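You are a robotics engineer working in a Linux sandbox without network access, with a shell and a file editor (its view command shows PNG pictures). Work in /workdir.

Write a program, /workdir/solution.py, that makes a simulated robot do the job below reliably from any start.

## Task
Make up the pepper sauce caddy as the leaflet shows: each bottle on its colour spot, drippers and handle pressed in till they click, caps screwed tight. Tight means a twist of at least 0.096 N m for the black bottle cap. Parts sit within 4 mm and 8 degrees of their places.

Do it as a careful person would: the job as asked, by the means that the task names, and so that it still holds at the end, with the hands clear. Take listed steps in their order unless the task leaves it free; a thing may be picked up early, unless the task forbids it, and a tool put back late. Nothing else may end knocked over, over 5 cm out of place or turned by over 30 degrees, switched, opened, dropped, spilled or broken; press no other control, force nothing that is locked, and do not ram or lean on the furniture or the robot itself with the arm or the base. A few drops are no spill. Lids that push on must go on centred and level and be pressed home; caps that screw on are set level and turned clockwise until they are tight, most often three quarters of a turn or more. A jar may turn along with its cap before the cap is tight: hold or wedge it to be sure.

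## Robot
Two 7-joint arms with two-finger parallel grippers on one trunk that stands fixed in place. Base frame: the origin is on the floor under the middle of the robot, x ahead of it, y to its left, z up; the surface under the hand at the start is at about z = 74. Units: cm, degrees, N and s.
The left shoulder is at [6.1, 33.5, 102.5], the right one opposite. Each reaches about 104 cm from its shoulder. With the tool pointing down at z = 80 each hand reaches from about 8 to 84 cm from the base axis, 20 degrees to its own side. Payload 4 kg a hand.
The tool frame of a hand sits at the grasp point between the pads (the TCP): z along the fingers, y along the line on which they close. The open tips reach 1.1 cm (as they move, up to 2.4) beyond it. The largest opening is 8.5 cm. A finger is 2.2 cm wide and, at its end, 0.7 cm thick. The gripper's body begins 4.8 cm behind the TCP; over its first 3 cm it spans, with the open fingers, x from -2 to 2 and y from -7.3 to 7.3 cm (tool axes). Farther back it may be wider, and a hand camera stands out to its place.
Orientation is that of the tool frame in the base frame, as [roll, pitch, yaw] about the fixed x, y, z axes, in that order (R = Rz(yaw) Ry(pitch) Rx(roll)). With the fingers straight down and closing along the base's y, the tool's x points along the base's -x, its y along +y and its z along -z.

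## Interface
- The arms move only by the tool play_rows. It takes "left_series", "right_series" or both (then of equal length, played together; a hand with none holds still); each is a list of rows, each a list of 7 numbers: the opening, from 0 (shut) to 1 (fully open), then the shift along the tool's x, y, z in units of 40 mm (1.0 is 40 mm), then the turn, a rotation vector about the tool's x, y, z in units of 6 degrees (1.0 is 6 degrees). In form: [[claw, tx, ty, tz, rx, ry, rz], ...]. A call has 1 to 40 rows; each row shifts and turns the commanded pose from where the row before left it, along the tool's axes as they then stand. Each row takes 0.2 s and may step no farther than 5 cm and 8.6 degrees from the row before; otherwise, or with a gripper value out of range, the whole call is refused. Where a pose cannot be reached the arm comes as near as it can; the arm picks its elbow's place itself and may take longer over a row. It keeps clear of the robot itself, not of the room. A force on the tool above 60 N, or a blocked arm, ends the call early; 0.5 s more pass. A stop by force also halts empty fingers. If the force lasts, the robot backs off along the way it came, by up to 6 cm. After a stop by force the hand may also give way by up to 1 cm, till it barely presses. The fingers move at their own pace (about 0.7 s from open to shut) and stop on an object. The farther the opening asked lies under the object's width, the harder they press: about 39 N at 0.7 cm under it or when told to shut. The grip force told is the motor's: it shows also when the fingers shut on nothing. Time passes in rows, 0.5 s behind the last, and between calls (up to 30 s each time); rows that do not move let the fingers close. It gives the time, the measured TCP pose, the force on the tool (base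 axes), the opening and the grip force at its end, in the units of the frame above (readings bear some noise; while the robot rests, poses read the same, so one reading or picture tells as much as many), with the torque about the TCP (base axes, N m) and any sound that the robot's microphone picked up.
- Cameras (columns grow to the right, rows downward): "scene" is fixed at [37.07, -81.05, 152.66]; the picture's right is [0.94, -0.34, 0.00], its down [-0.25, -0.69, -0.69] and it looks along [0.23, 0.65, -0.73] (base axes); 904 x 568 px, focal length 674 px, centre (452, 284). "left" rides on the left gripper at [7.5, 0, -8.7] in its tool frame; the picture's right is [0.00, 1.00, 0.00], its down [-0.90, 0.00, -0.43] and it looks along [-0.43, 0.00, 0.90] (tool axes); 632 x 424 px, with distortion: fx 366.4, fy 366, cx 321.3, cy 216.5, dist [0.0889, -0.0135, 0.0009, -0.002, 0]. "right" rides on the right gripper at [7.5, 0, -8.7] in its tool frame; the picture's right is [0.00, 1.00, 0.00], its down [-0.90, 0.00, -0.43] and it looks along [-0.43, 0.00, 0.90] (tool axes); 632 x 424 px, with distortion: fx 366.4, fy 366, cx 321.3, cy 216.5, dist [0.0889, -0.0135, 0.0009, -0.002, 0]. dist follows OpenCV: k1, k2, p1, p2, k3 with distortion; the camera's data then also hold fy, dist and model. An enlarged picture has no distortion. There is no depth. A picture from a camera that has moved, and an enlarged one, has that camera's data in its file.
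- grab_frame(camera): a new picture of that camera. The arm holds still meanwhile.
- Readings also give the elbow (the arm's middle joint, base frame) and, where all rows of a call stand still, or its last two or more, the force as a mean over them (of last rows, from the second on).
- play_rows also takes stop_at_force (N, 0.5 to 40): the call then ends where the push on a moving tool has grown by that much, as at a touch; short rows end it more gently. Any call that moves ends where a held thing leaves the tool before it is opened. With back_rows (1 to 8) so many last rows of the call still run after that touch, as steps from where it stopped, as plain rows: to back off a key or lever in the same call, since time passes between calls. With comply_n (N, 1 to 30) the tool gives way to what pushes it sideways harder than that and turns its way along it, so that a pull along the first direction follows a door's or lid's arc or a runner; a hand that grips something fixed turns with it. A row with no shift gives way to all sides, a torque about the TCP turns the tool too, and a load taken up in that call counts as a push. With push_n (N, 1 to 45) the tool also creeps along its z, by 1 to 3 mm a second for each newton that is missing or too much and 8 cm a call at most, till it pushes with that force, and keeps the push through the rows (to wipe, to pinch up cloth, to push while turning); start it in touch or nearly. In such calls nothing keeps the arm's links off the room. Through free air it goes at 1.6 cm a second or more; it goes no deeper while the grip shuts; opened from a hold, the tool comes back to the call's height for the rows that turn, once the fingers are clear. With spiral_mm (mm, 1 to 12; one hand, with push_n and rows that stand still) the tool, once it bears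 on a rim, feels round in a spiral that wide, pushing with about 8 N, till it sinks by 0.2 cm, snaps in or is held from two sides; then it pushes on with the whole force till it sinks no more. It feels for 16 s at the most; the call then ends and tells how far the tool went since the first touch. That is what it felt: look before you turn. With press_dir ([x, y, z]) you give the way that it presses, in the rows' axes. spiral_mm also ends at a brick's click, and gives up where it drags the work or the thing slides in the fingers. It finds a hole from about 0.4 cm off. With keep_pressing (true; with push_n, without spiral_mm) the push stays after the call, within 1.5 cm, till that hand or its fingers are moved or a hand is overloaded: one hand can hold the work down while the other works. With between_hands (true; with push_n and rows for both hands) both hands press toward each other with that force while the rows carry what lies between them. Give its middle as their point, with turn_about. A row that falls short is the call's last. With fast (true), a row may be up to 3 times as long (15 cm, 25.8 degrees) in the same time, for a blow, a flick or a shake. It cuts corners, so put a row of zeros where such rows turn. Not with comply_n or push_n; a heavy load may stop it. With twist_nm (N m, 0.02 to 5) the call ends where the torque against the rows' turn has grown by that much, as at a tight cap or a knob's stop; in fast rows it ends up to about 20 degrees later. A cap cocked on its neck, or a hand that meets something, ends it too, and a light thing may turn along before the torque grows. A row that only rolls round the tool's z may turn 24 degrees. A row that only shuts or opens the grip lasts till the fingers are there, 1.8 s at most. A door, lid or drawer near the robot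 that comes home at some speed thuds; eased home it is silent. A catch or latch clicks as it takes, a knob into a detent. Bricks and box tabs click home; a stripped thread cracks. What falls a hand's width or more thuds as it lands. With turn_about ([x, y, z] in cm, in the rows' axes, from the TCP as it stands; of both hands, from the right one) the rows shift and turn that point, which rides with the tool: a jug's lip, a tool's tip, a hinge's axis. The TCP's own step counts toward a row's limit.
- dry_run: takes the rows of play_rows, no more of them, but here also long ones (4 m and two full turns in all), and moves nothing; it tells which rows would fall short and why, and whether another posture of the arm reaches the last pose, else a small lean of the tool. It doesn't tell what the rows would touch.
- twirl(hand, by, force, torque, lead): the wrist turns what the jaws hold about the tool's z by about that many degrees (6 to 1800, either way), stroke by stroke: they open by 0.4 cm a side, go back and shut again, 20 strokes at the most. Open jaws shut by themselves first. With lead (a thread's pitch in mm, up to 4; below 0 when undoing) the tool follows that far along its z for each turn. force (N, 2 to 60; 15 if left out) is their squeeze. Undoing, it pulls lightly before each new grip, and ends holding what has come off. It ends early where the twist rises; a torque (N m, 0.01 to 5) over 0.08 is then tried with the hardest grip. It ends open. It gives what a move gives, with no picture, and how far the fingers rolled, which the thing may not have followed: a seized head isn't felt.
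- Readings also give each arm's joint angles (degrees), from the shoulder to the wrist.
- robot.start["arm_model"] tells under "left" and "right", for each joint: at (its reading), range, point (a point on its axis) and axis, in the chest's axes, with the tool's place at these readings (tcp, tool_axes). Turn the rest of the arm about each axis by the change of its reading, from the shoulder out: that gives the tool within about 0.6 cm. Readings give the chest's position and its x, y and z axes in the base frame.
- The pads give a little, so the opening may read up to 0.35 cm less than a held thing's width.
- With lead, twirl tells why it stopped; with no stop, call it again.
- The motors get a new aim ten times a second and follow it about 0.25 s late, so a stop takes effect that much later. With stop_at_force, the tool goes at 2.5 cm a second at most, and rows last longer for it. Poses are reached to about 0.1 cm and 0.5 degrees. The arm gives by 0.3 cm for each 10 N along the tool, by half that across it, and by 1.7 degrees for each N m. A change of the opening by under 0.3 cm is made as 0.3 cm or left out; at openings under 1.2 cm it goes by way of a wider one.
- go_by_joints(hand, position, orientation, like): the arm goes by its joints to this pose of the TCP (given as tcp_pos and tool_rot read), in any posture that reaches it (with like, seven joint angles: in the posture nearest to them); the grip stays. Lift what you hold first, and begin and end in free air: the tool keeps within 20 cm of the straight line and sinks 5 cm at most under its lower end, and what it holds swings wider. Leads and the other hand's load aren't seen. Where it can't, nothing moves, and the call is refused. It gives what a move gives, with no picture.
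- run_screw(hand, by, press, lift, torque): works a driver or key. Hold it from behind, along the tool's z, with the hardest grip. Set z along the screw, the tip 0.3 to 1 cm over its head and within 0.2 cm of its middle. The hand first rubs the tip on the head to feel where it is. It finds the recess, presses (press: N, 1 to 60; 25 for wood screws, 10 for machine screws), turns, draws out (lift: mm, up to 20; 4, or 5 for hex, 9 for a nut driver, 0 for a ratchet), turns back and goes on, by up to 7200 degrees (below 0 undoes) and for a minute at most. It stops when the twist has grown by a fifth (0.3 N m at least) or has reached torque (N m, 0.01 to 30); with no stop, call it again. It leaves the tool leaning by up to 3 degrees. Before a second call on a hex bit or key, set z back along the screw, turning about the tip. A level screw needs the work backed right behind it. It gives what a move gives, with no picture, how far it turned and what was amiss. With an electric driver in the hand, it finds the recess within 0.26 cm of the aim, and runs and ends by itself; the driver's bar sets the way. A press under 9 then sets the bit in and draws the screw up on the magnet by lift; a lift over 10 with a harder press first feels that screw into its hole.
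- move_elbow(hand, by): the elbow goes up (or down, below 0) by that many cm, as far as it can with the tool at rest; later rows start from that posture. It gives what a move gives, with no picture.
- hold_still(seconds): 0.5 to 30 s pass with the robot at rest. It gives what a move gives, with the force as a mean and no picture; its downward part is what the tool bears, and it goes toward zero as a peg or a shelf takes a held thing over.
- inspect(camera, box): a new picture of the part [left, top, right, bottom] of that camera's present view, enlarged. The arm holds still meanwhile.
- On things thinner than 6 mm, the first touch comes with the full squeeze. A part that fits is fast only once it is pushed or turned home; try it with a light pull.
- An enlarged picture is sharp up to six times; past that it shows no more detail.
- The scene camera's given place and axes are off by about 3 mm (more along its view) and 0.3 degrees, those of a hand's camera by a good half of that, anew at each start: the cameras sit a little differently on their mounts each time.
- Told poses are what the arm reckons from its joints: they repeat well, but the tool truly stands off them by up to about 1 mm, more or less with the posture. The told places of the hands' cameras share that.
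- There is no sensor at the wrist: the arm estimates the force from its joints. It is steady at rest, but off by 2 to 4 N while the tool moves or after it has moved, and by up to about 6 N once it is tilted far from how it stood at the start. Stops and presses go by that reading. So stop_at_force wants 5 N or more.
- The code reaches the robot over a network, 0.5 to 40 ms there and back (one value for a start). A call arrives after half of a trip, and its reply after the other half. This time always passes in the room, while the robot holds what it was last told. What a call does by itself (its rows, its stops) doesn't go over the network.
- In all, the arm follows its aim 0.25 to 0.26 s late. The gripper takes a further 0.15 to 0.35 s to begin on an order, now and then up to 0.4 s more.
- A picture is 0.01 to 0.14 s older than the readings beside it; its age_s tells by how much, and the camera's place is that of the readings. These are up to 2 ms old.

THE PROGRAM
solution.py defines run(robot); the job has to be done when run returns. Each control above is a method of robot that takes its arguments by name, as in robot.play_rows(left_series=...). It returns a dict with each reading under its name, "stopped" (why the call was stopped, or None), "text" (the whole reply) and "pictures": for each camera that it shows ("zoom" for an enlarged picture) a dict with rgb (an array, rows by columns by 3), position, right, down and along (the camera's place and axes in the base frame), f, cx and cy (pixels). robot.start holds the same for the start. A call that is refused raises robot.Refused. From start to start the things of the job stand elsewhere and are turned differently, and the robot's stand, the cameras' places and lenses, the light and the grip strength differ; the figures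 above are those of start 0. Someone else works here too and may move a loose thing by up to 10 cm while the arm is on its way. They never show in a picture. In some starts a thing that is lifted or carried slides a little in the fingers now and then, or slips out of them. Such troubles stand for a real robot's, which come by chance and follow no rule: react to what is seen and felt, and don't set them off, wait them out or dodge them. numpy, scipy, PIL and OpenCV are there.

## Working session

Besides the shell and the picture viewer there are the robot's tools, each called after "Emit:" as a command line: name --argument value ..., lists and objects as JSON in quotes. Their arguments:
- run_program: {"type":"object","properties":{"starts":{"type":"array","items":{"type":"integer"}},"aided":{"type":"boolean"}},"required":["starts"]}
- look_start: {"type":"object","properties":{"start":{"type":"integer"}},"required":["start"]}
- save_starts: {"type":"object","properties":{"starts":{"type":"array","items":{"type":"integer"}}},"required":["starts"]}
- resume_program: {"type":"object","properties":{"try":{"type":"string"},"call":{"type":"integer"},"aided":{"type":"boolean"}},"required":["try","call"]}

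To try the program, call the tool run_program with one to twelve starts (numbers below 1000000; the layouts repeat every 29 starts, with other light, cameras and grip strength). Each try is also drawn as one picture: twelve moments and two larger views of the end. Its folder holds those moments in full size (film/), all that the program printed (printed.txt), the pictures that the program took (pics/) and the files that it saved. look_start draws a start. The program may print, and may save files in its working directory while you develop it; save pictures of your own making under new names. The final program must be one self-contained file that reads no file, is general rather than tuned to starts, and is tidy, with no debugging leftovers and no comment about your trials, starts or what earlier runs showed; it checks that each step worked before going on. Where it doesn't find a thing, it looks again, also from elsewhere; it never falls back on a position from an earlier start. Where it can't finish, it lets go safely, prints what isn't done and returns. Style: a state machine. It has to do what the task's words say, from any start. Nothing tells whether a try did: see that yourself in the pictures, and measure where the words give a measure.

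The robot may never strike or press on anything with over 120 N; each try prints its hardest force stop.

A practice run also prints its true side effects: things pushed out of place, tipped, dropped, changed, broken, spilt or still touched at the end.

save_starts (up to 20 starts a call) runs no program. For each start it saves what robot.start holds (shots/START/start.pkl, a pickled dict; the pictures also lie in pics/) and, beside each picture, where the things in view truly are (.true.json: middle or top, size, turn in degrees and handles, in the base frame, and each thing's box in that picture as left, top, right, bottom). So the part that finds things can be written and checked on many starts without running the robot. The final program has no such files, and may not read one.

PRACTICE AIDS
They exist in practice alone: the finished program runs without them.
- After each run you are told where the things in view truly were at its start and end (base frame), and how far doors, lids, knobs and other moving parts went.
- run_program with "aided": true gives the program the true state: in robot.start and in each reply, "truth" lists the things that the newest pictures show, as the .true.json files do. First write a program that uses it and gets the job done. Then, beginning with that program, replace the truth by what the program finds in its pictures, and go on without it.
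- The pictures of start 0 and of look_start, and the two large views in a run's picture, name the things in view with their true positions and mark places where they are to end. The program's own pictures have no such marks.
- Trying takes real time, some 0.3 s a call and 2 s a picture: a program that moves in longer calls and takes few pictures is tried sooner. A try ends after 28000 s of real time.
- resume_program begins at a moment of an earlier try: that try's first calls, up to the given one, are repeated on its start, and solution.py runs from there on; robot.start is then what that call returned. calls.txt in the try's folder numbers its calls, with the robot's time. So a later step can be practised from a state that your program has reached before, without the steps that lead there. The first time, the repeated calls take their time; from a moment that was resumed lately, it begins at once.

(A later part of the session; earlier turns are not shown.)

```bash
cd /workdir && sed -n 351,680p src/h_job.py
```

```text
                      if grasp.strain() < np.inf and grasp.crowding(self.obstacles()) < np.inf]
            if grasps and self.plan_detour(part, grasps):
                return self.approach
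        if self.troubles <= PATIENCE and apply(step.part.pose, step.kind.outline)[:, 2].max() < TABLE + 7:
            return self.drag
        raise Trouble(f"no clear grip on the {step.kind.name}")

    def approach(self):
        """Brings the hand over the part and looks where it is now."""
        part = self.step.part
        self.use(self.grasp.arm)
        self.arm.opening = self.grasp.width + SPARE
        self.travel(self.arm, self.grasp.ways()[0][0])
        yaw = min(8.0, 12 / part.kind.radius) if part.kind.period else 0.01
        spread = [0.3, 0.3, 0.06, 1.5 if part.carrier else 0.01, 0.01, yaw]
        support, pose = self.sight(part, spread if part.stands() else [0.25, 0.25, 0.06, 1.0, 1.0, 2.0])
        if support < (0.45 if part.stands() else 0.35):
            raise Missing(part)
        is_flipped = pose[:3, 2] @ part.pose[:3, 2] < 0
        part.put(pose, part.carrier)
        return self.resume if is_flipped else self.take

    def take(self):
        arm, part, width = self.arm, self.step.part, self.grasp.width
        way_in, way_out = self.grasp.ways()
        arm.settle(way_in[0], np.zeros((1, 3)), 0.12)
        if not arm.follow(through(way_in, 0.5), stop_at_force=12):
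            if norm(arm.pose[:3, 3] - way_in[-1][:3, 3]) > 0.4:
                raise Trouble(f"the fingers met something on their way to the {part.kind.name}")
            arm.move(shift(z=0.15) @ arm.pose)
        arm.set_opening(width - 0.8)
        if abs(arm.width - width) > 0.35:
            raise Trouble(f"the fingers closed to {arm.width:.1f} cm on the {part.kind.name}")
        part.carrier, part.local, arm.held, arm.held_width = arm, inverse(self.grasp.grip), part, width
        arm.go(through([arm.aim] + way_out, 0.6))
        return self.carry

    def carry(self):
        self.rounds, self.clicks, self.has_aimed = 0, self.grasp.arm.clicks, True
        self.travel(self.arm, self.tool_over_seat(self.hover_height(self.seat_pose())))
        return self.aim

    def aim(self):
        """Looks at the held part and at its seat, and again from nearer where the first look was from afar."""
        arm, step = self.arm, self.step
        self.measure_load()
        if not step.base:
            return self.set_down
        if step.kind in DIVIDERS and norm(rotation_vector(step.part.local @ self.grasp.grip)) > 6:
            raise Trouble(f"the {step.kind.name} has swung in the fingers")
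        self.measure_base()
        near, height = step.entry + step.gap, self.height_left()
        if height > near + 2:
            arm.go(through([arm.aim, self.tool_over_seat(height), self.tool_over_seat(near)], 1.5), stop_at_force=12)
            self.measure_load(widely=False)
            self.measure_base()
        return self.enter

    def enter(self):
        """Feels the part's foot past the rim."""
        arm, step = self.arm, self.step
        along, across, turned = 0.07 * np.array(ASIDE[step.misses % len(ASIDE)])
        pivot = shift(*self.seat_pose()[:3, 3]) @ turn(z=heading(arm.aim))
        aside = pivot @ shift(along, across) @ turn(z=np.degrees(turned / max(step.kind.radius, 3))) @ inverse(pivot)
        arm.settle(aside @ self.tool_over_seat(step.entry + 0.3), apply(step.part.local, step.kind.foot))
        is_free = arm.follow(line(arm.aim, shift(z=-1.1) @ arm.aim, 0.1), stop_at_force=7)
        if step.kind.radius > 4:
            if not is_free:
                return self.miss
            self.measure_load(widely=step.kind is not HANDLE)
        return self.lower if self.height_left() < step.entry - 0.3 else self.miss

    def lower(self):
        step = self.step
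        self.descend(step.slack + 0.2, 0.35)
        if self.height_left() > step.slack:
            return self.miss
        if step.is_detour:
            return self.release
        return {DRIPPER: self.press, HANDLE: self.push_home, CAP: self.screw}.get(step.kind, self.release)

    def set_down(self):
        step = self.step
        self.arm.settle(self.tool_over_seat(step.gap), apply(step.part.local, step.kind.outline), 0.08)
        self.descend(0.8, 1.0)
        self.tried_seats.append(self.seat)
        return self.release

    def miss(self):
        """Lifts the part off the rim for another try; now and then it is to be taken afresh."""
        step = self.step
        step.misses += 1
        self.arm.move(shift(z=self.hover_height(self.seat_pose()) - self.height_left()) @ self.arm.pose, 1.0)
        if step.misses % (3 if step.kind in DIVIDERS else 7) == 0:
            raise Trouble(f"the {step.kind.name} does not go in")
        return self.aim

    def press(self):
        """Presses the held part in till it clicks."""
        for force in (22, 30):
            self.arm.push_down(force)
            if self.has_clicked():
                return self.release
        return self.push_home

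    def push_home(self):
        """Lets go of the part and presses on its top with shut fingers till it clicks."""
        arm, step = self.arm, self.step
        self.let_go()
        arm.move(arm.aim @ shift(z=-4.5), 1.5)
        arm.set_opening(0)
        yaw, top = split(arm.aim)[1], step.kind.height + (0.3 if step.kind is HANDLE else 0)
        for along, force in ((0, 40), (-5.5, 40), (5.5, 40), (0, 45)) if step.kind is HANDLE else ((0, 40),):
            point = shift(*apply(step.part.pose, (along, 0, top)))
            pose = min((point @ upright(yaw, pitch, roll) @ shift(z=-finger_tip(1.1))
                        for pitch in (0, -10, 10) for roll in (0, -10, 10)), key=lambda p: arm.strain(p) + lean(p) / 5)
            arm.move(shift(z=1.5) @ pose, 2.0)
            arm.follow(line(arm.aim, shift(z=-0.5) @ pose, 0.25), stop_at_force=8)
            arm.push_down(force)
            arm.move(shift(z=1.5) @ pose, 1.0)
            if along > 0 and self.has_clicked():
                break
        if not self.has_clicked():
            self.undone.append(f"{step.name} (no click was heard)")
        arm.opening = 5.0
        self.travel(arm, self.seat_pose() @ self.grasp.grip @ shift(z=-STANDOFF))
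        return self.check

    def screw(self):
        """Lets the cap settle on its thread and sets the hand upright round it."""
        arm, cap = self.arm, self.step.part
        self.let_go()
        arm.move(shift(*cap.pose[:3, 3] + 1.7 * Z) @ upright(split(arm.pose)[1]) @ shift(z=-finger_tip(CAP_WIDTH)), 1)
        return self.run_down

    def run_down(self):
        arm = self.arm
        arm.call("twirl", hand=arm.side, by=900, force=20, torque=0.06, lead=2.5)
        arm.aim, arm.opening = arm.pose, arm.width
        return self.tighten

    def tighten(self):
        """Turns the cap on with the hardest grip while the cell holds the bottle, then sets the bottle square."""
        arm, twists = self.arm, [0.0]
        arm.set_opening(0)
        idle = arm.twist
        while len(twists) < 6 or len(twists) < 9 and sorted(twists)[-2] < FIRM:
            arm.follow([arm.aim @ turn(z=angle) for angle in (2, 4, 4, 4)])
            twists.append(arm.twist - idle)
        arm.follow([arm.aim @ turn(z=-angle) for angle in (2, 4, 6, 8)])
        self.rounds += 1
        if sorted(twists)[-2] < TIGHT:
            if self.rounds < 4:
                return self.screw
            self.undone.append(f"{self.step.name} (it did not come tight)")
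        return self.release

    def release(self):
        self.let_go()
        self.arm.move(self.arm.aim @ shift(z=-STANDOFF), 1.5)
        return self.check

    def check(self):
        step = self.step
        support, pose = self.sight(step.part, [0.12, 0.12, 0.15, 0.5, 0.5, 1.0])
        if support < 0.4 or norm(pose[:3, 3] - step.part.pose[:3, 3]) > 0.6:
            raise Trouble(f"the {step.kind.name} does not sit in its place")
        return self.next_step

    def next_step(self):
        if not self.steps.pop(0).is_detour:
            self.troubles, self.searches, self.failed_grasps, self.tried_seats = 0, 0, [], []
        return self.plan

    def finish(self):
        self.take_post(self.arm, PARKED)
        return self.report

    def report(self):
        left = self.undone + [step.name for step in self.steps if not step.is_detour]
        for name in left if self.things else ["all of it, as not all things were found"]:
            print("Not done:", name)

    # States: after a trouble

    def recover(self, trouble):
        """Decides what to do about a trouble; moves nothing."""
        arm = self.arm
        print("Trouble:", trouble)
        self.troubles += 1
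        for each in self.arms:
            each.aim = each.pose
        has_slipped = arm.has_lost_load()
        if has_slipped:
            arm.held.put(arm.held.pose, None)
            arm.held = None
        if self.troubles > PATIENCE + 2 or not self.steps and self.things:
            return self.report
        if self.troubles > (PATIENCE if self.things else 3):
            return self.give_up
        if not self.things:
            return self.survey
        part = self.step.part
        if arm.held:
            self.lost = [trouble.thing] if isinstance(trouble, Missing) else []
            return self.lift_clear
        if not has_slipped and not isinstance(trouble, Missing) and self.grasp:
            self.failed_grasps.append(self.grasp)
        self.lost = [thing for thing in self.things if thing.carrier is None and part.rests_on(thing)
                     and thing is not part] + [part]
        return self.back_off

    def lift_clear(self):
        """Lifts the held part clear; then looks for its lost base, or sets the part down to take it afresh."""
        arm = self.arm
        ways = [line(arm.aim, arm.within_reach(pose), 1.0) for pose in (shift(z=4) @ arm.aim, arm.aim @ shift(z=-4))]
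        arm.go(max(ways, key=lambda way: round(min(1, *(clearance(arm, pose, self.obstacles()) for pose in way)))))
        if self.lost:
            return self.search
        if self.step.is_detour:
            self.tried_seats.append(self.seat_pose())
            self.steps.pop(0)
        self.failed_grasps.append(self.grasp)
        if not self.plan_detour(arm.held, [self.grasp], True) and not self.choose([self.grasp], True):
            raise Trouble(f"no place to set the {arm.held.kind.name} down")
        return self.carry

    def back_off(self):
        arm = self.arm
        arm.set_opening(max(arm.width, self.grasp.width + LET_GO) if self.grasp else arm.width)
        if hand_clearance(arm.pose, arm.opening, self.things) < 3:
            arm.move(arm.within_reach(arm.aim @ shift(z=-STANDOFF)), 1.5)
        return self.search

    def search(self):
        """Looks from several sides for things that were moved or have fallen; then over the whole table."""
        arm, views = self.arm, []
        self.searches += 1
        if not arm.held:
            arm.opening = FULL_OPENING
        if self.searches % 4 or arm.held:
            aside = circle(5, 0, 5)[2 * self.searches % 5] * (self.searches > 1)
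            hands = [arm] + [other for other in self.arms if other is not arm and not arm.held]
            for hand, pose in lookouts(hands, [*self.lost[-1].middle[:2], TABLE] + aside, self.obstacles(*self.lost)):
                with contextlib.suppress(Blocked):
                    self.use(hand)
                    self.travel(hand, pose)
                    views.append(hand.look())
                if len(views) == 4:
                    break
        if len(views) < 2:
            views += self.look_round(VIEW_CHANGES[self.searches // 4 % 3]) if not arm.held else [arm.look()]
        for first, lost in enumerate(self.lost):
            known = [thing for thing in self.obstacles() if not any(map(thing.rests_on, self.lost[first:]))]
            self.relocate(lost, Lookout(views, known, "dark wood" if lost.kind is SHORT else "solid"))
        return self.carry if arm.held else self.resume

    def relocate(self, lost, lookout):
        """Notes where a lost thing is now, and whether that is its place in the rack or the step's seat."""
        kind, step = lost.kind, self.step
        homes = [(self.rack, self.rack.pose @ IN_RACK[kind], 3.0, 0.5)] if kind in IN_RACK else []
        if lost is step.part and step.base and not step.is_detour and self.has_aimed:
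            homes.append((step.base, self.seat_pose(), 0.5, step.slack + 0.2))
        pose = lookout.locate(lost, [home[1] for home in homes]) if kind.rests else lookout.find(kind)
        if pose is None:
            raise Missing(lost)
        if kind is CADDY:
            pose = pose @ turn(z=180 * round(wrap(heading(lost.pose) - heading(pose)) / 180))
        lost.put(pose, None)
        homes.append((None, shift(*pose[:2, 3], TABLE) @ turn(z=heading(pose)), 0.5, 0.3))
        for base, seat, along, up in homes:
            if lost.sits_in(seat, along, up):
                lost.put(seat @ shift((inverse(seat) @ pose)[0, 3] if base is self.rack else 0), base)
                break

    def resume(self):
        """Goes on with the step; a part that is in its seat already is only fastened."""
        arm, step = self.arm, self.step
        if step.is_detour:
            self.steps.pop(0)
        if step.is_detour or not step.base or step.part.carrier is not step.base:
            return self.plan
        if step.kind not in (DRIPPER, CAP, HANDLE) or step.kind is not CAP and self.has_clicked():
            return self.next_step
        self.use(self.grasp.arm)
        arm, grip = self.arm, step.part.pose @ self.grasp.grip
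        arm.opening = self.grasp.width + LET_GO
        self.travel(arm, grip @ shift(z=-STANDOFF))
        arm.move(shift(z=1.0) @ grip, 0.5, stop_at_force=12)
        return self.screw if step.kind is CAP else self.push_home

    def drag(self):
        """Presses shut fingers on a part that cannot be gripped where it lies, and draws it into the open."""
        part = self.step.part
        arm, pose, way = plan_drag(part, self.arms, self.obstacles(part))
        self.use(arm)
        arm.set_opening(0)
        self.travel(arm, shift(z=1.5) @ pose)
        arm.follow(line(arm.aim, shift(z=-2.5) @ pose, 0.2), stop_at_force=6)
        arm.bear_down(8, [arm.aim] * 3 + line(arm.aim, shift(*way) @ arm.aim, 0.3))
        arm.ease_off(8)
        arm.move(shift(z=4.0) @ arm.aim, 1.5)
        part.put(shift(*way) @ part.pose, None)
        self.lost = [part]
        return self.search

    def give_up(self):
        """Lowers what is held till it touches, lets go, and takes the hand away."""
        arm = self.arm
        if arm.held:
            drop = apply(arm.held.pose, arm.held.kind.outline)[:, 2].min() - TABLE + 0.5
            arm.follow(line(arm.aim, shift(z=-drop) @ arm.aim, 0.5), stop_at_force=8)
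            arm.held.put(arm.held.pose, None)
            arm.held = None
            arm.set_opening(arm.width + LET_GO)
            arm.move(arm.within_reach(arm.aim @ shift(z=-STANDOFF)), 1.5)
        return self.finish


def run(robot):
    Job(robot).run()
```

```bash
cd /workdir && ls runs | tail -8; cat exp/dev.py; cat exp/drop.py exp/drops1.py; cat exp/ed.py
```

```text
020_start64
020_start65
021_start66
021_start67
021_start68
021_start69
021_start70
021_start71


# ---------------- development logging only ----------------
import pickle, traceback, time
np.set_printoptions(precision=2, suppress=True, linewidth=200)
_L = dict(calls=0, clock=0, truth=[], fits=[], job=None, seen=set(), states=[])
_F = []
def log(*a):
    if not _F: _F.append(open("log.txt", "w"))
    print(f"[{_L['calls']} {_L['clock']:.0f}s]", *a, file=_F[0], flush=True)
_STD = ("clock", "left_", "right_", "chest", "left joints", "right joints")
_call = Arm.call
def call(self, control, **k):
    _L["calls"] += 1
    r = _call(self, control, **k)
    _L["clock"] = r.get("clock", _L["clock"])
    _L["g"] = r.get(self.side + "_grasp_force", _L.get("g"))
    if "truth" in r: _L["truth"] = r["truth"]
    if _L["state"] == "tighten": _L.setdefault("tz", []).append(self.twist)
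    if control == "dry_run":
        if "short" in r["text"]: log("    dry_run", r["text"][:300])
    elif control not in ("inspect", "grab_frame"):
        extra = [l for l in r["text"].split("\n") if not l.startswith(_STD)]
        opts = {a: b for a, b in k.items() if "series" not in a and a not in ("hand", "press_dir", "position", "orientation", "like")}
        extra = [l for l in extra if not l.startswith("stopped in")]
        if extra or r["stopped"] or control != "play_rows" or ("push_n" in opts and _L["state"] != "tighten"):
            off = self.pose[:3, 3] - self.aim[:3, 3]
            log("    ", control, opts, "off", off, "F", self.force, "T", np.array(r[self.side + "_ft_torque"]), "w", self.width, "|", r["stopped"], "|", " / ".join(extra)[:400])
    return r
Arm.call = call
_NAMES = {id(k.shape): k.name for k in [CADDY, RACK, STRIP, LEAFLET, LONG, SHORT, HANDLE, DRIPPER, CAP, *BOTTLES.values()]}
_View_init = View.__init__
def _vi(self, picture, mount=np.eye(4)):
    _View_init(self, picture, mount); self.picture, self.mount = picture, mount
View.__init__ = _vi
def _pack(v):
    p = dict(v.picture); p["rgb"] = cv2.imencode(".png", p["rgb"])[1].tobytes()
    return dict(picture=p, mount=v.mount, blockers=[(_NAMES.get(id(s), "fingers"), T, g) for s, T, g in v.blockers])
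_look = Arm.look
def look(self, points=None):
    v = _look(self, points); v.arm = (self.pose, self.width); _L["view"] = v; return v
Arm.look = look
def _true_of(pose):
    best = None
    for t in _L["truth"]:
        d = np.array([t["centre"][0], t["centre"][1], t["foot_top_z"][0]]) - pose[:3, 3]
        if best is None or norm(d) < norm(best[0]): best = (d, t)
    return "" if best is None else f"true {best[1]['name'][:9]} d{best[0]} yaw{wrap(best[1]['yaw'] - heading(pose), 90):.0f} tilt{best[1]['tilt']}"
def _true_mid(thing):
    t = min(_L["truth"], key=lambda t: norm(t["centre"] - thing.middle), default=None)
    return "" if t is None else f"true {t['name'][:9]} d{t['centre'] - thing.middle} tilt{t['tilt']}"
def _six(d): return np.concatenate([d[:3, 3], rotation_vector(d)])
def _keep(tag, thing, before, after, support):
    v = _L["view"]
    _L["fits"].append(dict(tag=tag, call=_L["calls"], state=_L["state"], kind=thing.kind.name, before=before, after=after, support=support, view=_pack(v), arm=v.arm, truth=_L["truth"]))
_sight = Job.sight
def sight(self, thing, *a, **k):
    before = thing.pose; r = _sight(self, thing, *a, **k)
    log(f"   #{len(_L['fits'])} see {thing.kind.name} sup {r[0]:.2f}", _six(inverse(before) @ r[1]), _true_of(r[1]))
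    _keep("see", thing, before, r[1], r[0]); return r
Job.sight = sight
_sl = Job.sight_load
def sight_load(self, *a, **k):
    part = self.arm.held; before = part.local; r = _sl(self, *a, **k); T = self.arm.pose
    d = np.concatenate([r[1][:3, 3] - before[:3, 3], rotation_vector(r[1] @ inverse(before))])
    log(f"   #{len(_L['fits'])} load {part.kind.name} sup {r[0]:.2f}", d, _true_of(T @ r[1]))
    _keep("load", part, T @ before, T @ r[1], r[0]); return r
Job.sight_load = sight_load
ONLY = None; SIDE_LOOK = False
class _Stop(Exception): pass
_locate = Lookout.locate
def locate(self, part, likely):
    rates = []; r0 = self.rate
    def rate(*a):
        r = r0(*a); rates.append(r); return r
    self.rate = rate; p = _locate(self, part, likely)
    log("    locate", " ".join(f"{s:.2f}" for s, _ in rates)); return p
Lookout.locate = locate
_Survey_init = Survey.__init__
def _si(self, views):
    _L.setdefault("surveys", []).append(dict(views=[(_pack(v), getattr(v, "arm", (None, 8.5))) for v in views], truth=_L["truth"], state=_snapshot(_L["job"]),
        lost=[_L["job"].things.index(t) for t in _L["job"].lost], call=_L["calls"]))
    _Survey_init(self, views)
Survey.__init__ = _si
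def _wrap_state(name):
    f = getattr(Job, name)
    def g(self, *a):
        _L["state"] = name; c0 = _L["calls"]
        if name == "plan": _L["states"].append((c0, _snapshot(self)))
        if name == "recover": log("TROUBLE", *a)
        if name == "tighten":
            b = self.step.base.pose; g = lambda n: min([t for t in _L["truth"] if n in t["name"]] or [dict(yaw=0, centre=[0, 0, 0])], key=lambda t: norm(t["centre"][:2] - b[:2, 3]))
            log(f"before caddy {g('gift')['yaw']} bottle-caddy {wrap(g('sauce')['yaw'] - g('gift')['yaw'], 90)} cap-bottle {wrap(g('cap')['yaw'] - g('sauce')['yaw'])}")
        r = f(self, *a)
        note = ""
        if name == "survey" and ONLY: self.steps = [s for s in self.steps if ONLY(s)]
        if name == "search": note = "; ".join(f"found {t.kind.name} at {t.middle} up {t.pose[2, :3]} " + _true_mid(t) for t in self.lost)
        if name == "tighten":
            b = self.step.base.pose; g = lambda n: min([t for t in _L["truth"] if n in t["name"]] or [dict(yaw=0, centre=[0, 0, 0])], key=lambda t: norm(t["centre"][:2] - b[:2, 3]))
            note = f"caddy {g('gift')['yaw']} bottle-caddy {wrap(g('sauce')['yaw'] - g('gift')['yaw'], 90)} cap-bottle {wrap(g('cap')['yaw'] - g('sauce')['yaw'])} z {g('cap')['centre'][2]} tz {_L.pop('tz', [])}"
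        if name == "plan" and self.steps and self.grasp:
            note = f"== {self.step.name}: {self.grasp.arm.side} lean {lean(self.step.part.pose @ self.grasp.grip):.0f} at {self.step.part.pose[:2, 3]}" + ("" if self.step.base else f" -> {self.seat[:3, 3]} up {self.seat[2, :3]} lean {lean(self.seat @ self.grasp.grip):.0f}")
        if name in ("enter", "lower", "press", "set_down") and self.steps and self.arm.held:
            note = f"left {_six(inverse(self.seat_pose()) @ self.step.part.pose)} misses {self.step.misses}"
        if name == "take": note = f"w {self.arm.width} g {_L.get('g')} F {self.arm.force}"
        if note or name in ("survey", "finish"): log(name, note)
        return r
    g.__name__ = name
    setattr(Job, name, g)
for _n in [n for n in "survey plan approach take carry aim enter lower set_down miss press push_home screw run_down tighten back_off release check finish recover search lift_clear give_up drag resume".split() if hasattr(Job, n)]: _wrap_state(_n)
_KINDS = {k.name: k for k in [CADDY, RACK, STRIP, LEAFLET, LONG, SHORT, HANDLE, DRIPPER, CAP, *BOTTLES.values()]}
class _P(pickle.Pickler):
    def persistent_id(self, o):
        if isinstance(o, Kind): return ("kind", o.name)
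        if isinstance(o, Arm): return ("arm", o.side)
        if isinstance(o, type) and o.__name__ in ("Thing", "Step", "Grasp"): return ("class", o.__name__)
def _snapshot(job):
    idx = {id(t): i for i, t in enumerate(job.things)}
    conv = lambda v: ("thing", idx[id(v)]) if isinstance(v, Thing) else ("kind", v.name) if isinstance(v, Kind) else ("plain", None) if isinstance(v, Rest) else ("arm", v.side) if isinstance(v, Arm) else ("array", v.tolist()) if isinstance(v, np.ndarray) else ("plain", v)
    return dict(things=[{a: conv(b) for a, b in vars(t).items()} for t in job.things], steps=[{a: conv(b) for a, b in vars(s).items()} for s in job.steps],
                arm=job.arm.side, arms={a.side: (a.camera.tolist(), a.mount.tolist()) for a in job.arms})
_L["state"] = ""
def run(robot):
    job = _L["job"] = Job(robot); t0 = time.time()
    try:
        job.run()
    except Exception:
        log(traceback.format_exc()); print(traceback.format_exc()[-600:])
    finally:
        log("END real", round(time.time() - t0), "left", len(job.steps))
        pickle.dump(dict(surveys=_L.get("surveys"), fits=_L["fits"], states=_L["states"]), open("log.pkl", "wb"))

# ---- development only: forced drops
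_RNG = None
def DROP(job, step): return None
_carry = Job.carry
def carry(self):
    k = DROP(self, self.step)
    if k is None or getattr(self.step, "dropped", 0) or self.step.is_detour: return _carry(self)
    self.step.dropped = 1; arm = self.arm
    path = route(arm, self.tool_over_seat(self.hover_height(self.seat_pose())), self.obstacles())
    if k: arm.follow(path[:k])
    part = arm.held; arm.opening = arm.width + 0.7; arm.held = None
    arm.follow(path[k:k + 2] if k else [arm.aim] * 2)
    part.put(arm.pose @ part.local, None)
    log("FORCED DROP", k, "at", part.pose[:3, 3])
    raise Trouble(f"the {part.kind.name} was dropped")
Job.carry = carry
_init = Job.__init__
def _ji(self, robot):
    global _RNG, _SEED
    _SEED = int(robot.start["pictures"]["scene"]["rgb"][::7, ::7].sum() % 9973)
    _RNG = np.random.default_rng(_SEED); _init(self, robot)
Job.__init__ = _ji
ONLY = lambda s: s.kind in (CADDY, LONG, SHORT, HANDLE) or s.name in ("brown bottle", "green bottle", "yellow bottle")
def DROP(job, step):
    if step.kind is CADDY: return None
    chance = 0.7 if "bottle" in step.kind.name else 1.0 if step.kind is HANDLE else 0.25
    if _RNG.random() > chance: return None
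    return int(_RNG.choice([0, 0, 1, 2] if step.kind in (LONG, SHORT, HANDLE) else [2, 3, 4, 5]))
def sub(f,a,b,n=1):
    s=open(f).read(); assert s.count(a)>=1,(f,a); open(f,'w').write(s.replace(a,b) if n==0 else s.replace(a,b,n))
def between(f,a,b,new):
    s=open(f).read(); i=s.index(a); j=s.index(b,i) if b else len(s); open(f,'w').write(s[:i]+new+s[j:])
A,B,C,D,K,F,G,J=['/workdir/src/'+n for n in 'a_geom.py b_fit.py c_shapes.py d_arm.py e_kinds.py f_find.py g_plan.py h_job.py'.split()]
DEV='/workdir/exp/dev.py'
```

```bash
cd /workdir && for s in 66 67 69; do echo "== $s"; grep -n "TROUBLE\|FORCED\|plan\|search found" runs/021_start$s/log.txt | cut -c1-220 | tail -42; done
```

```text
== 66
2:[24 38s] plan == caddy brought nearer: right lean 0 at [65.76 -4.53] -> [36. 12. 74.] up [0. 0. 1.] lean 0
9:[41 79s] plan == long divider: left lean 10 at [67.13 22.08]
13:[53 102s] FORCED DROP 2 at [67.   22.01 86.38]
14:[53 102s] TROUBLE the long divider was dropped
16:[67 128s] search found long divider at [67.12 22.22 76.6 ] up [0. 0. 1.] true long pale d[-0.12 -0.02 -0.  ] tilt0
17:[67 128s] plan == long divider: left lean 10 at [67.12 22.22]
27:[90 176s] plan == short divider: left lean 10 at [71.61 22.42]
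41:[120 215s] plan == brown bottle: left lean 0 at [44.1  -2.77]
50:[142 243s] plan == green bottle: left lean 0 at [49.53  6.88]
54:[151 256s] FORCED DROP 5 at [47.07  8.23 89.15]
55:[151 256s] TROUBLE the green bottle was dropped
57:[165 282s] search found green bottle at [49.49  6.74 79.6 ] up [0. 0. 1.] true green sau d[-0.09  0.06  0.  ] tilt0
58:[165 282s] plan == green bottle: left lean 0 at [49.49  6.74]
69:[190 333s] plan == yellow bottle: left lean 0 at [41.78 24.49]
73:[199 345s] FORCED DROP 2 at [41.65 24.44 86.76]
74:[199 345s] TROUBLE the yellow bottle was dropped
76:[213 365s] search found yellow bottle at [41.53 24.51 79.6 ] up [0. 0. 1.] true yellow sa d[0.07 0.19 0.  ] tilt0
77:[213 365s] plan == yellow bottle: left lean 0 at [41.53 24.51]
87:[238 412s] plan == handle: left lean 20 at [76.1  22.76]
90:[246 426s] FORCED DROP 0 at [76.03 22.63 77.41]
91:[246 426s] TROUBLE the handle was dropped
93:[260 444s] search found handle at [77.58 24.53 82.3 ] up [-0.03 -0.    1.  ] true caddy han d[-0.68 -1.63  0.  ] tilt7
94:[260 444s] plan == handle: left lean 23 at [77.56 24.74]
96:[263 467s] TROUBLE the handle is not where it was
98:[276 492s] search found handle at [77.22 22.17 81.81] up [0. 0. 1.] true caddy han d[-0.32  0.73  0.48] tilt7
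99:[276 492s] plan == handle: left lean 20 at [77.22 22.17]
== 67
31:[108 211s] search found short divider at [58.76 13.56 75.44] up [-0.11 -0.96 -0.27] true short dar d[ 0.04 -0.06  0.16] tilt106
32:[108 211s] plan == set down: right lean 28 at [59.82 15.4 ] -> [55.91  1.1  79.34] up [-1. -0.  0.] lean 60
39:[127 261s] plan == set down: left lean 45 at [55.91  1.1 ] -> [ 60. -24.  74.] up [0. 0. 1.] lean 45
46:[147 301s] plan == short divider: right lean 0 at [ 60. -24.]
50:[162 331s] TROUBLE the short divider has swung in the fingers
55:[174 347s] plan == short divider: right lean 10 at [48. -6.]
64:[197 376s] plan == brown bottle: left lean 0 at [44.87 44.27]
73:[220 418s] plan == green bottle: left lean 24 at [83.52  3.57]
77:[229 432s] TROUBLE the green bottle slipped out of the fingers
79:[243 452s] search found green bottle at [86.71 12.87 76.71] up [ 0.71 -0.7  -0.  ] true green sau d[-0.01 -0.07 -0.01] tilt90
80:[243 452s] plan == set down: right lean 60 at [84.17  7.88] -> [ 59.5  -28.33  76.7 ] up [ 0.71 -0.71  0.  ] lean 60
87:[260 510s] plan == set down: right lean 45 at [ 59.5  -28.33] -> [ 57. -24.  74.] up [0. 0. 1.] lean 45
94:[276 536s] plan == green bottle: right lean 0 at [ 57. -24.]
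97:[285 549s] FORCED DROP 2 at [ 56.93 -23.88  86.19]
98:[285 549s] TROUBLE the green bottle was dropped
100:[299 576s] search found green bottle at [ 56.9  -23.78  79.6 ] up [0. 0. 1.] true green sau d[-0.   -0.12  0.  ] tilt0
101:[299 576s] plan == green bottle: right lean 0 at [ 56.9  -23.78]
109:[321 624s] plan == yellow bottle: left lean 24 at [82.81 20.36]
113:[332 647s] FORCED DROP 3 at [82.42 20.43 90.93]
114:[332 647s] TROUBLE the yellow bottle was dropped
116:[346 668s] search found yellow bottle at [82.23 20.5  79.6 ] up [0. 0. 1.] true yellow sa d[ 0.07 -0.1   0.  ] tilt0
117:[346 668s] plan == yellow bottle: left lean 24 at [82.23 20.5 ]
128:[373 719s] plan == handle: left lean 20 at [70.3  17.46]
131:[381 731s] FORCED DROP 0 at [70.4  17.57 77.23]
132:[381 731s] TROUBLE the handle was dropped
134:[396 760s] search found handle at [69.99 16.65 82.54] up [0.   0.35 0.94] true caddy han d[ 1.01  1.35 -0.24] tilt7
135:[396 760s] plan == put back: left lean 8 at [67.82 15.04]
138:[403 792s] TROUBLE the handle slipped out of the fingers
140:[417 817s] search found handle at [72.09 17.99 82.15] up [-0.    0.02  1.  ] true caddy han d[-0.59 -0.39  0.15] tilt7
141:[417 817s] plan == handle: left lean 19 at [71.94 17.85]
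145:[432 856s] TROUBLE the handle is not plain to see in the fingers
147:[437 866s] TROUBLE the handle is not plain to see in the fingers
149:[441 868s] TROUBLE the handle is not plain to see in the fingers
151:[445 872s] TROUBLE the handle is not plain to see in the fingers
153:[449 875s] TROUBLE the handle is not plain to see in the fingers
155:[453 878s] TROUBLE the handle is not plain to see in the fingers
157:[457 880s] TROUBLE the handle is not plain to see in the fingers
159:[461 883s] TROUBLE the handle is not plain to see in the fingers
161:[465 885s] TROUBLE the handle is not plain to see in the fingers
163:[469 888s] TROUBLE the handle is not plain to see in the fingers
165:[473 891s] TROUBLE the handle is not plain to see in the fingers
167:[477 895s] TROUBLE the handle is not plain to see in the fingers
== 69
35:[115 216s] plan == set down: left lean 16 at [83.04 25.75] -> [59.5  40.67 76.1 ] up [1. 0. 0.] lean 15
38:[122 245s] TROUBLE the brown bottle slipped out of the fingers
40:[136 264s] search found brown bottle at [87.68 24.5  75.83] up [ 1.   -0.01  0.02] true brown sau d[-0.08 -0.1   0.27] tilt90
41:[136 264s] plan == brown bottle: left lean 16 at [82.27 25.95]
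45:[175 358s] search found brown bottle at [91.46 23.09 76.12] up [ 1.   -0.    0.05] true brown sau d[-0.16 -0.09 -0.02] tilt90
46:[175 358s] plan == set down: left lean 33 at [86.08 24.61] -> [59.5  40.67 76.1 ] up [1. 0. 0.] lean 30
53:[198 419s] plan == set down: left lean 45 at [59.5  40.67] -> [63. 45. 74.] up [0. 0. 1.] lean 45
60:[214 447s] plan == brown bottle: left lean 0 at [63. 45.]
68:[233 476s] plan == green bottle: left lean 0 at [39.22 14.55]
72:[242 488s] TROUBLE the green bottle slipped out of the fingers
74:[256 514s] search found green bottle at [43.6   9.61 76.12] up [1.   0.02 0.01] true green sau d[-0.   -0.01 -0.02] tilt90
75:[256 514s] plan == set down: right lean 29 at [39.8  13.72] -> [36.  0. 74.] up [0. 0. 1.] lean 60
82:[274 566s] plan == green bottle: right lean 0 at [36.  0.]
90:[297 597s] plan == yellow bottle: right lean 12 at [45.81 27.23]
93:[306 611s] FORCED DROP 4 at [45.68 27.16 89.25]
94:[306 611s] TROUBLE the yellow bottle was dropped
97:[325 641s] search found yellow bottle at [53.78 26.63 76.1 ] up [ 1.   -0.05 -0.  ] true yellow sa d[ 0.12 -0.03  0.  ] tilt90
98:[325 641s] plan == set down: left lean 15 at [48.27 27.67] -> [59.5  40.67 76.1 ] up [1. 0. 0.] lean 15
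105:[340 687s] plan == set down: left lean 45 at [59.5  40.67] -> [63. 45. 74.] up [0. 0. 1.] lean 45
112:[357 713s] plan == yellow bottle: left lean 0 at [63. 45.]
120:[380 746s] plan == handle: left lean 20 at [71.35 23.22]
124:[390 759s] FORCED DROP 2 at [71.   23.47 87.84]
125:[390 759s] TROUBLE the handle was dropped
127:[404 786s] search found handle at [77.26 20.44 76.36] up [-0.01 -0.98 -0.2 ] true caddy han d[ 0.24 -0.14 -0.06] tilt101
128:[404 786s] plan == set down: left lean 17 at [70.9  24.68] -> [43.52 18.   74.49] up [ 0.   -1.    0.03] lean 30
135:[425 840s] plan == put back: right lean 45 at [43.52 18.  ]
137:[428 846s] TROUBLE the way is out of the right arm's reach
139:[441 868s] search found handle at [35.41 17.87 74.92] up [-0.01 -1.    0.03] true caddy han d[-0.01  0.03 -0.22] tilt88
140:[441 868s] plan == put back: right lean 45 at [43.22 17.85]
142:[442 868s] TROUBLE the way is out of the right arm's reach
144:[456 917s] search found handle at [35.39 17.87 74.9 ] up [-0.   -1.    0.04] true caddy han d[ 0.01  0.03 -0.2 ] tilt88
145:[456 917s] plan == put back: right lean 30 at [43.2  17.86]
167:[502 989s] TROUBLE the rack is not where it was
170:[505 994s] TROUBLE the right arm fell short by 8.0 cm and 0 degrees
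172:[506 995s] TROUBLE the right arm fell short by 4.0 cm and 0 degrees
174:[507 996s] TROUBLE the right arm fell short by 4.0 cm and 0 degrees
176:[508 996s] TROUBLE the right arm fell short by 4.0 cm and 0 degrees
178:[509 997s] TROUBLE the right arm fell short by 4.0 cm and 0 degrees
180:[510 998s] TROUBLE the right arm fell short by 4.0 cm and 0 degrees
182:[511 999s] TROUBLE the right arm fell short by 4.0 cm and 0 degrees
185:[514 1007s] TROUBLE the right arm fell short by 3.7 cm and 0 degrees
187:[515 1007s] TROUBLE the way is out of the right arm's reach
```

```bash
cd /workdir && sed -n 85,125p runs/021_start66/log.txt | cut -c1-260; echo ==== 67; sed -n 126,150p runs/021_start67/log.txt | cut -c1-260; echo ==== 69; sed -n 126,190p runs/021_start69/log.txt | cut -c1-330
```

```text
[235 409s] lower left [ 0.03 -0.01  0.05 -0.23 -0.04 -0.17] misses 0
[238 412s]    #33 see yellow bottle sup 0.69 [ 0.02  0.    0.02 -0.2  -0.15 -0.26] true yellow sa d[-0.08  0.12  0.03] yaw0 tilt0
[238 412s] plan == handle: left lean 20 at [76.1  22.76]
[241 418s]    #34 see handle sup 0.75 [ 0.04 -0.14 -0.08 -0.37 -0.    0.18] true caddy han d[0.13 0.09 0.08] yaw-1 tilt0
[245 425s] take w 1.76 g 37.0 F [-1.1  0.1 -2.3]
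[246 426s] FORCED DROP 0 at [76.03 22.63 77.41]
[246 426s] TROUBLE the handle was dropped
[260 444s]     locate 0.00 0.04 0.03 0.02 0.02 0.04 0.02 0.02 0.00 0.02 0.02 0.02 0.02 0.01 0.02 0.00 0.00 0.05 0.01 0.04 0.01
[260 444s] search found handle at [77.58 24.53 82.3 ] up [-0.03 -0.    1.  ] true caddy han d[-0.68 -1.63  0.  ] tilt7
[260 444s] plan == handle: left lean 23 at [77.56 24.74]
[263 467s]    #35 see handle sup 0.34 [ 0.15  0.08 -0.08  0.   -0.    0.43] true caddy han d[-0.76 -1.7  -0.1 ] yaw-0 tilt7
[263 467s] TROUBLE the handle is not where it was
[276 492s]     locate 0.00 0.02 0.02 0.01 0.03 0.02 0.02 0.02 0.02 0.00 0.00 0.02 0.00 0.02 0.06 0.04 0.00 0.06 0.01 0.01 0.06
[276 492s] search found handle at [77.22 22.17 81.81] up [0. 0. 1.] true caddy han d[-0.32  0.73  0.48] tilt7
[276 492s] plan == handle: left lean 20 at [77.22 22.17]
[279 513s]    #36 see handle sup 0.48 [ 0.75 -0.63  0.09  0.    0.    0.21] true caddy han d[-0.89 -0.07  0.21] yaw0 tilt7
[283 521s] take w 1.76 g 36.8 F [-2.7  0.8 -2.6]
[291 528s]    #37 load handle sup 0.67 [ 0.09  1.84 -1.08 -7.19 -0.18 -0.06] true caddy han d[ 0.51  1.06 -0.17] yaw0 tilt7
[292 528s]    #38 see caddy sup 0.76 [ 0.14  0.1  -0.02  0.   -0.    0.04] true gift cadd d[0.09 0.14 0.07] yaw0 tilt0
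[294 534s]    #39 load handle sup 0.73 [ 0.02  0.03  0.04 -0.18  0.11 -0.02] true caddy han d[-0.03  0.2   0.02] yaw0 tilt1
[295 534s]    #40 see caddy sup 0.75 [-0.06 -0.03 -0.    0.   -0.    0.01] true gift cadd d[0.03 0.14 0.08] yaw0 tilt0
[303 541s]    #41 load handle sup 0.68 [ 0.04  0.09 -0.06 -0.38  0.26  0.07] true caddy han d[0.07 0.16 0.02] yaw-0 tilt0
[303 541s] enter left [ 0.12  0.09  1.76  0.35 -0.23 -0.48] misses 0
[304 544s]      play_rows {'stop_at_force': 9} off [ 0.11 -0.07  0.46] F [-1.1  1.5 -1.3] T [-0.16 -0.18  0.05] w 1.76 | stopped in row 15 (left hand): the force on the tool changed by as much as was asked; the commanded pose now lies on the row's line, as far
[304 544s] lower left [ 0.03  0.08  0.16  0.25 -0.03 -0.38] misses 0
[309 552s]      play_rows {'stop_at_force': 8} off [-0.03 -0.04  0.6 ] F [-1.1  0.   1.1] T [-0.15 -0.05 -0.03] w 0.0 | stopped in row 8 (left hand): the force on the tool changed by as much as was asked; the commanded pose now lies on the row's line, as far a
[310 553s]      play_rows {'push_n': 40.0, 'keep_pressing': True} off [ 0.05  0.   -0.15] F [-8.1  5.5 40. ] T [0.13 0.12 0.01] w 0.0 | None | heard: snap
[314 559s]      play_rows {'stop_at_force': 8} off [ 0.05 -0.01  0.49] F [-1.2 -0.3  1.1] T [-0.01 -0.1  -0.02] w 0.0 | stopped in row 8 (left hand): the force on the tool changed by as much as was asked; the commanded pose now lies on the row's line, as far a
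[315 561s]      play_rows {'push_n': 40.0, 'keep_pressing': True} off [ 0.02 -0.04 -0.06] F [-8.8  6.  39.7] T [0.28 0.18 0.03] w 0.0 | None | 
[319 567s]      play_rows {'stop_at_force': 8} off [0.06 0.04 0.49] F [-2.1  1.1  0.9] T [-0.15 -0.06  0.09] w 0.0 | stopped in row 8 (left hand): the force on the tool changed by as much as was asked; the commanded pose now lies on the row's line, as far alon
[320 569s]      play_rows {'push_n': 40.0, 'keep_pressing': True} off [-0.03 -0.02 -0.05] F [-8.7  7.2 39. ] T [0.1  0.11 0.13] w 0.0 | None | 
[325 573s]    #42 see handle sup 0.71 [-0.02  0.03 -0.    0.16 -0.15 -0.3 ] true short dar d[0.03 0.08 0.08] yaw0 tilt0
[327 578s] finish 
[327 578s] END real 981 left 0
==== 67
[370 716s] lower left [-0.06 -0.19  0.03 -0.31 -0.06 -0.27] misses 0
[373 719s]    #47 see yellow bottle sup 0.90 [-0.07 -0.13 -0.01  0.17 -0.22 -0.  ] true yellow sa d[ 0.01 -0.15  0.01] yaw0 tilt0
[373 719s] plan == handle: left lean 20 at [70.3  17.46]
[376 723s]    #48 see handle sup 0.79 [ 0.09  0.1  -0.07 -0.25 -0.   -0.31] true caddy han d[-0.04  0.05  0.07] yaw0 tilt0
[380 730s] take w 1.76 g 25.9 F [-0.1 -0.4 -0.7]
[381 731s] FORCED DROP 0 at [70.4  17.57 77.23]
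[381 731s] TROUBLE the handle was dropped
[396 760s]     locate 0.00 0.04 0.05 0.04 0.04 0.02 0.02 0.01 0.04 0.01 0.04 0.00 0.01 0.03 0.03 0.04 0.01 0.05 0.00 0.01 0.01
[396 760s] search found handle at [69.99 16.65 82.54] up [0.   0.35 0.94] true caddy han d[ 1.01  1.35 -0.24] tilt7
[396 760s] plan == put back: left lean 8 at [67.82 15.04]
[399 786s]    #49 see handle sup 0.56 [-0.25 -0.43  0.02 -1.46  0.3  -0.09] true caddy han d[ 2.71  2.91 -0.79] yaw0 tilt7
[403 792s]      play_rows {} off [ 0.55  0.41 -4.2 ] F [-0.1 -1.2 -1.3] T [ 0.31 -0.25 -0.17] w 0.23 | stopped in row 3 (left hand): the held thing left the tool; the commanded pose is now the measured one | 
[403 792s] TROUBLE the handle slipped out of the fingers
[417 817s]     locate 0.00 0.07 0.13 0.07 0.04 0.07 0.06 0.06 0.02 0.02 0.05 0.01 0.12 0.01 0.07 0.07 0.01 0.14 0.01 0.08 0.09
[417 817s] search found handle at [72.09 17.99 82.15] up [-0.    0.02  1.  ] true caddy han d[-0.59 -0.39  0.15] tilt7
[417 817s] plan == handle: left lean 19 at [71.94 17.85]
[420 840s]    #50 see handle sup 0.54 [ 0.01 -0.04 -0.05 -0.    0.   -0.07] true caddy han d[-0.46 -0.28  0.  ] yaw0 tilt7
[424 847s] take w 1.76 g 26.3 F [ 1.  -1.1 -3.4]
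[432 856s]    #51 load handle sup 0.31 [ 0.54 -2.13  0.42  8.14  1.7   0.02] true caddy han d[ 2.34 -2.22  2.77] yaw-0 tilt3
[432 856s] TROUBLE the handle is not plain to see in the fingers
[437 866s]    #52 load handle sup 0.30 [ 0.07  0.34  0.31 -0.32  3.25  1.54] true caddy han d[-0.86 -0.26  3.46] yaw1 tilt4
[437 866s] TROUBLE the handle is not plain to see in the fingers
[441 868s]    #53 load handle sup 0.33 [-0.08  0.72  0.4  -1.39  2.02  0.51] true caddy han d[-0.42 -0.19  3.64] yaw0 tilt3
[441 868s] TROUBLE the handle is not plain to see in the fingers
[445 872s]    #54 load handle sup 0.28 [-0.07  0.93  0.9  -1.71  0.96 -0.03] true caddy han d[-0.37 -0.13  4.22] yaw-1 tilt3
==== 69
[404 786s]     locate 0.00 0.24 0.16 0.14 0.21 0.23 0.23 0.15 0.08 0.06 0.14 0.00 0.08 0.01 0.01 0.01 0.02 0.24 0.02 0.22 0.24
[404 786s] search found handle at [77.26 20.44 76.36] up [-0.01 -0.98 -0.2 ] true caddy han d[ 0.24 -0.14 -0.06] tilt101
[404 786s] plan == set down: left lean 17 at [70.9  24.68] -> [43.52 18.   74.49] up [ 0.   -1.    0.03] lean 30
[407 813s]    #42 see handle sup 0.85 [ 0.05 -0.09  0.05 -0.64  0.08 -0.2 ] true divider r d[-4.02 -0.1  -4.03] yaw19 tilt0
[412 822s] take w 1.0 g 24.5 F [1.2 0.3 0.3]
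[416 829s]    #43 load handle sup 0.88 [-0.14 -0.14 -0.14 -0.74  0.95  0.09] true caddy han d[-8.13 -0.16 -2.81] yaw-0 tilt89
[422 837s]      play_rows {'stop_at_force': 9} off [ 0.07 -0.    1.13] F [-3.8 -0.4  2.6] T [ 0.15 -0.59 -0.06] w 1.0 | stopped in row 17 (left hand): the force on the tool changed by as much as was asked; the commanded pose now lies on the row's line, as far along as the tool got | 
[422 837s] set_down left [-0.01 -0.06 -0.04  0.26 -0.04 -0.08] misses 0
[425 840s]    #44 see handle sup 0.82 [-0.   -0.11  0.16 -0.36  0.07  0.01] true caddy han d[-7.96 -0.1  -1.01] yaw0 tilt88
[425 840s] plan == put back: right lean 45 at [43.52 18.  ]
[428 846s]     dry_run right hand would fall short: row 25, 26, 27 (row 25: the arm would meet the other arm; short by 3.0 cm and 0.0 degrees; no clear posture reaches the last pose from here; it does with the tool turned by [8.0, 11.0, 7.0] degrees about the base axes)
[428 846s] TROUBLE the way is out of the right arm's reach
[441 868s]     locate 0.00 0.36 0.36 0.36 0.15 0.14 0.16 0.36 0.10 0.36 0.03 0.05 0.05 0.01 0.36 0.13 0.02 0.36 0.00 0.36 0.36
[441 868s] search found handle at [35.41 17.87 74.92] up [-0.01 -1.    0.03] true caddy han d[-0.01  0.03 -0.22] tilt88
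[441 868s] plan == put back: right lean 45 at [43.22 17.85]
[442 868s]     dry_run right hand would fall short: row 15, 16, 17, 18 (row 15: the arm would meet the other arm; short by 1.0 cm and 0.0 degrees; no clear posture reaches the last pose from here; it does with the tool turned by [11.0, 0.0, 11.0] degrees about the base axes)
[442 868s] TROUBLE the way is out of the right arm's reach
[456 917s]     locate 0.00 0.39 0.39 0.17 0.17 0.39 0.17 0.39 0.02 0.39 0.05 0.16 0.05 0.06 0.17 0.02 0.01 0.39 0.00 0.39 0.39
[456 917s] search found handle at [35.39 17.87 74.9 ] up [-0.   -1.    0.04] true caddy han d[ 0.01  0.03 -0.2 ] tilt88
[456 917s] plan == put back: right lean 30 at [43.2  17.86]
[460 943s]    #45 see handle sup 0.84 [-0.03  0.06 -0.07 -0.27 -0.03 -0.15] true caddy han d[-7.86  0.07 -0.96] yaw0 tilt88
[464 951s] take w 1.0 g 23.8 F [-0.1  0.6 -1.8]
[468 960s]    #46 load handle sup 0.55 [-0.01  0.   -0.09 -1.17 -1.27  0.34] true caddy han d[ 0.58 -0.07 -0.24] yaw-3 tilt1
[469 960s]    #47 see rack sup 0.88 [-0.1  -0.2  -0.    0.   -0.   -0.71] true divider r d[ 0.07 -0.02  0.  ] yaw1 tilt0
[473 966s]      play_rows {'stop_at_force': 7} off [0.04 0.   0.65] F [ 0.1 -1.5 -0.1] T [ 0.3  -0.13  0.19] w 1.0 | stopped in row 11 (right hand): the force on the tool changed by as much as was asked; the commanded pose now lies on the row's line, as far along as the tool got | 
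[473 966s] enter left [-0.09 -0.03  1.96 -0.08  0.24 -0.12] misses 0
[475 967s]    #48 load handle sup 0.51 [-0.05 -0.07 -0.13  0.97 -0.32  0.09] true caddy han d[ 0.58 -0.27 -0.28] yaw-4 tilt1
[476 967s]    #49 see rack sup 0.95 [-0.05 -0.02  0.    0.   -0.    0.1 ] true divider r d[ 0.07 -0.07  0.  ] yaw1 tilt0
[483 975s]      play_rows {'stop_at_force': 7} off [-0.02 -0.02  0.66] F [-1.1 -0.7 -0.3] T [ 0.3  -0.34  0.02] w 1.0 | stopped in row 10 (right hand): the force on the tool changed by as much as was asked; the commanded pose now lies on the row's line, as far along as the tool got | 
[483 975s] enter left [-0.05 -0.01  1.94  0.    0.2  -0.17] misses 1
[485 976s]    #50 load handle sup 0.54 [ 0.    0.11  0.2  -1.75  0.12  0.3 ] true caddy han d[ 0.55 -0.12 -0.19] yaw-4 tilt1
[486 976s]    #51 see rack sup 0.94 [-0.01 -0.02  0.    0.   -0.    0.06] true divider r d[ 0.08 -0.09  0.  ] yaw0 tilt0
[492 983s]      play_rows {'stop_at_force': 7} off [ 0.04 -0.04  0.63] F [-0.9 -0.7 -0.2] T [ 0.21 -0.21  0.06] w 1.0 | stopped in row 11 (right hand): the force on the tool changed by as much as was asked; the commanded pose now lies on the row's line, as far along as the tool got | 
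[492 983s] enter left [-0.05  0.15  1.91  0.22  0.19 -0.25] misses 2
[494 984s]    #52 load handle sup 0.48 [-0.05 -0.    0.1  -0.42 -0.04  0.21] true caddy han d[ 0.44 -0.21 -0.09] yaw-3 tilt0
[495 984s]    #53 see rack sup 0.93 [-0.03 -0.01 -0.    0.   -0.    0.12] true divider r d[ 0.09 -0.13  0.  ] yaw0 tilt0
[498 988s]      play_rows {'stop_at_force': 7} off [ 0.   -0.02  0.53] F [-0.5 -0.7 -0.2] T [ 0.09 -0.15  0.03] w 1.0 | stopped in row 11 (right hand): the force on the tool changed by as much as was asked; the commanded pose now lies on the row's line, as far along as the tool got | 
[498 988s] enter left [-0.01 -0.01  1.83 -0.03  0.45 -0.12] misses 3
[500 989s]    #54 load handle sup 0.44 [-0.06  0.04 -0.28 -0.06 -1.53  0.15] true caddy han d[ 0.94 -0.2  -0.13] yaw-3 tilt1
[501 989s]    #55 see rack sup 0.00 [ 0. -0.  0.  0. -0.  0.] true divider r d[ 0.09 -0.03  0.  ] yaw0 tilt0
[502 989s]    #56 see rack sup 0.28 [-1.2  -0.6   0.   -0.   -0.    4.04] true divider r d[ 0.35 -1.34  0.  ] yaw-4 tilt0
[502 989s] TROUBLE the rack is not where it was
[504 991s]     dry_run right hand would fall short: row 12 (row 12: the arm would meet the other arm; short by 1.5 cm and 0.0 degrees; another posture of the arm reaches the last pose)
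[505 994s]      play_rows {} off [ 1.37 -0.34  7.87] F [-0.6 -0.3 -2.2] T [ 0.1  -0.26  0.11] w 1.0 | None | right hand out of reach, approached as far as the arm can: row 12 (row 12: the arm would meet the other arm; short by 1.5 cm and 0.0 degrees)
[505 994s] TROUBLE the right arm fell short by 8.0 cm and 0 degrees
[506 995s]      play_rows {} off [-0.01  0.   -4.03] F [-0.9 -0.4 -2.1] T [ 0.13 -0.27  0.11] w 1.0 | None | right hand out of reach, approached as far as the arm can: row 1 (row 1: the arm would meet the other arm; short by 1.0 cm and 0.0 degrees)
[506 995s] TROUBLE the right arm fell short by 4.0 cm and 0 degrees
[507 996s]      play_rows {} off [ 0.    0.01 -3.98] F [-1.  -0.4 -2.1] T [ 0.12 -0.27  0.11] w 1.0 | None | right hand out of reach, approached as far as the arm can: row 1 (row 1: the arm would meet the other arm; short by 1.0 cm and 0.0 degrees)
[507 996s] TROUBLE the right arm fell short by 4.0 cm and 0 degrees
[508 996s]      play_rows {} off [ 0.  0. -4.] F [-0.9 -0.4 -2.1] T [ 0.12 -0.27  0.12] w 1.0 | None | right hand out of reach, approached as far as the arm can: row 1 (row 1: the arm would meet the other arm; short by 1.0 cm and 0.0 degrees)
[508 996s] TROUBLE the right arm fell short by 4.0 cm and 0 degrees
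[509 997s]      play_rows {} off [ 0.01  0.   -4.  ] F [-1.  -0.4 -2.1] T [ 0.14 -0.29  0.12] w 1.0 | None | right hand out of reach, approached as far as the arm can: row 1 (row 1: the arm would meet the other arm; short by 1.0 cm and 0.0 degrees)
[509 997s] TROUBLE the right arm fell short by 4.0 cm and 0 degrees
[510 998s]      play_rows {} off [-0.01  0.   -4.  ] F [-0.9 -0.5 -2.1] T [ 0.14 -0.27  0.14] w 1.0 | None | right hand out of reach, approached as far as the arm can: row 1 (row 1: the arm would meet the other arm; short by 1.0 cm and 0.0 degrees)
[510 998s] TROUBLE the right arm fell short by 4.0 cm and 0 degrees
[511 999s]      play_rows {} off [ 0.  0. -4.] F [-1.  -0.5 -2.2] T [ 0.14 -0.29  0.12] w 1.0 | None | right hand out of reach, approached as far as the arm can: row 1 (row 1: the arm would meet the other arm; short by 1.0 cm and 0.0 degrees)
[511 999s] TROUBLE the right arm fell short by 4.0 cm and 0 degrees
[512 1005s]      play_rows {'stop_at_force': 8} off [0.18 0.05 0.62] F [-0.7  0.4  0.3] T [ 0.09 -0.1   0.08] w 1.0 | stopped in row 26 (right hand): the force on the tool changed by as much as was asked; the commanded pose now lies on the row's line, as far along as the tool got | 
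[514 1007s]      play_rows {} off [ 3.08 -0.71 -1.85] F [-0.2 -0.5 -1.3] T [ 0.18 -0.2   0.17] w 2.4 | None | right hand out of reach, approached as far as the arm can: row 2 (row 2: the arm would meet the other arm; short by 0.7 cm and 0.0 degrees)
[514 1007s] TROUBLE the right arm fell short by 3.7 cm and 0 degrees
[515 1007s]     dry_run right hand would fall short: row 1, 2, 3, 4, 5 (row 1: the arm would meet the other arm; short by 3.1 cm and 0.0 degrees; another posture of the arm reaches the last pose)
[515 1007s] TROUBLE the way is out of the right arm's reach
[515 1007s] END real 1737 left 2
```

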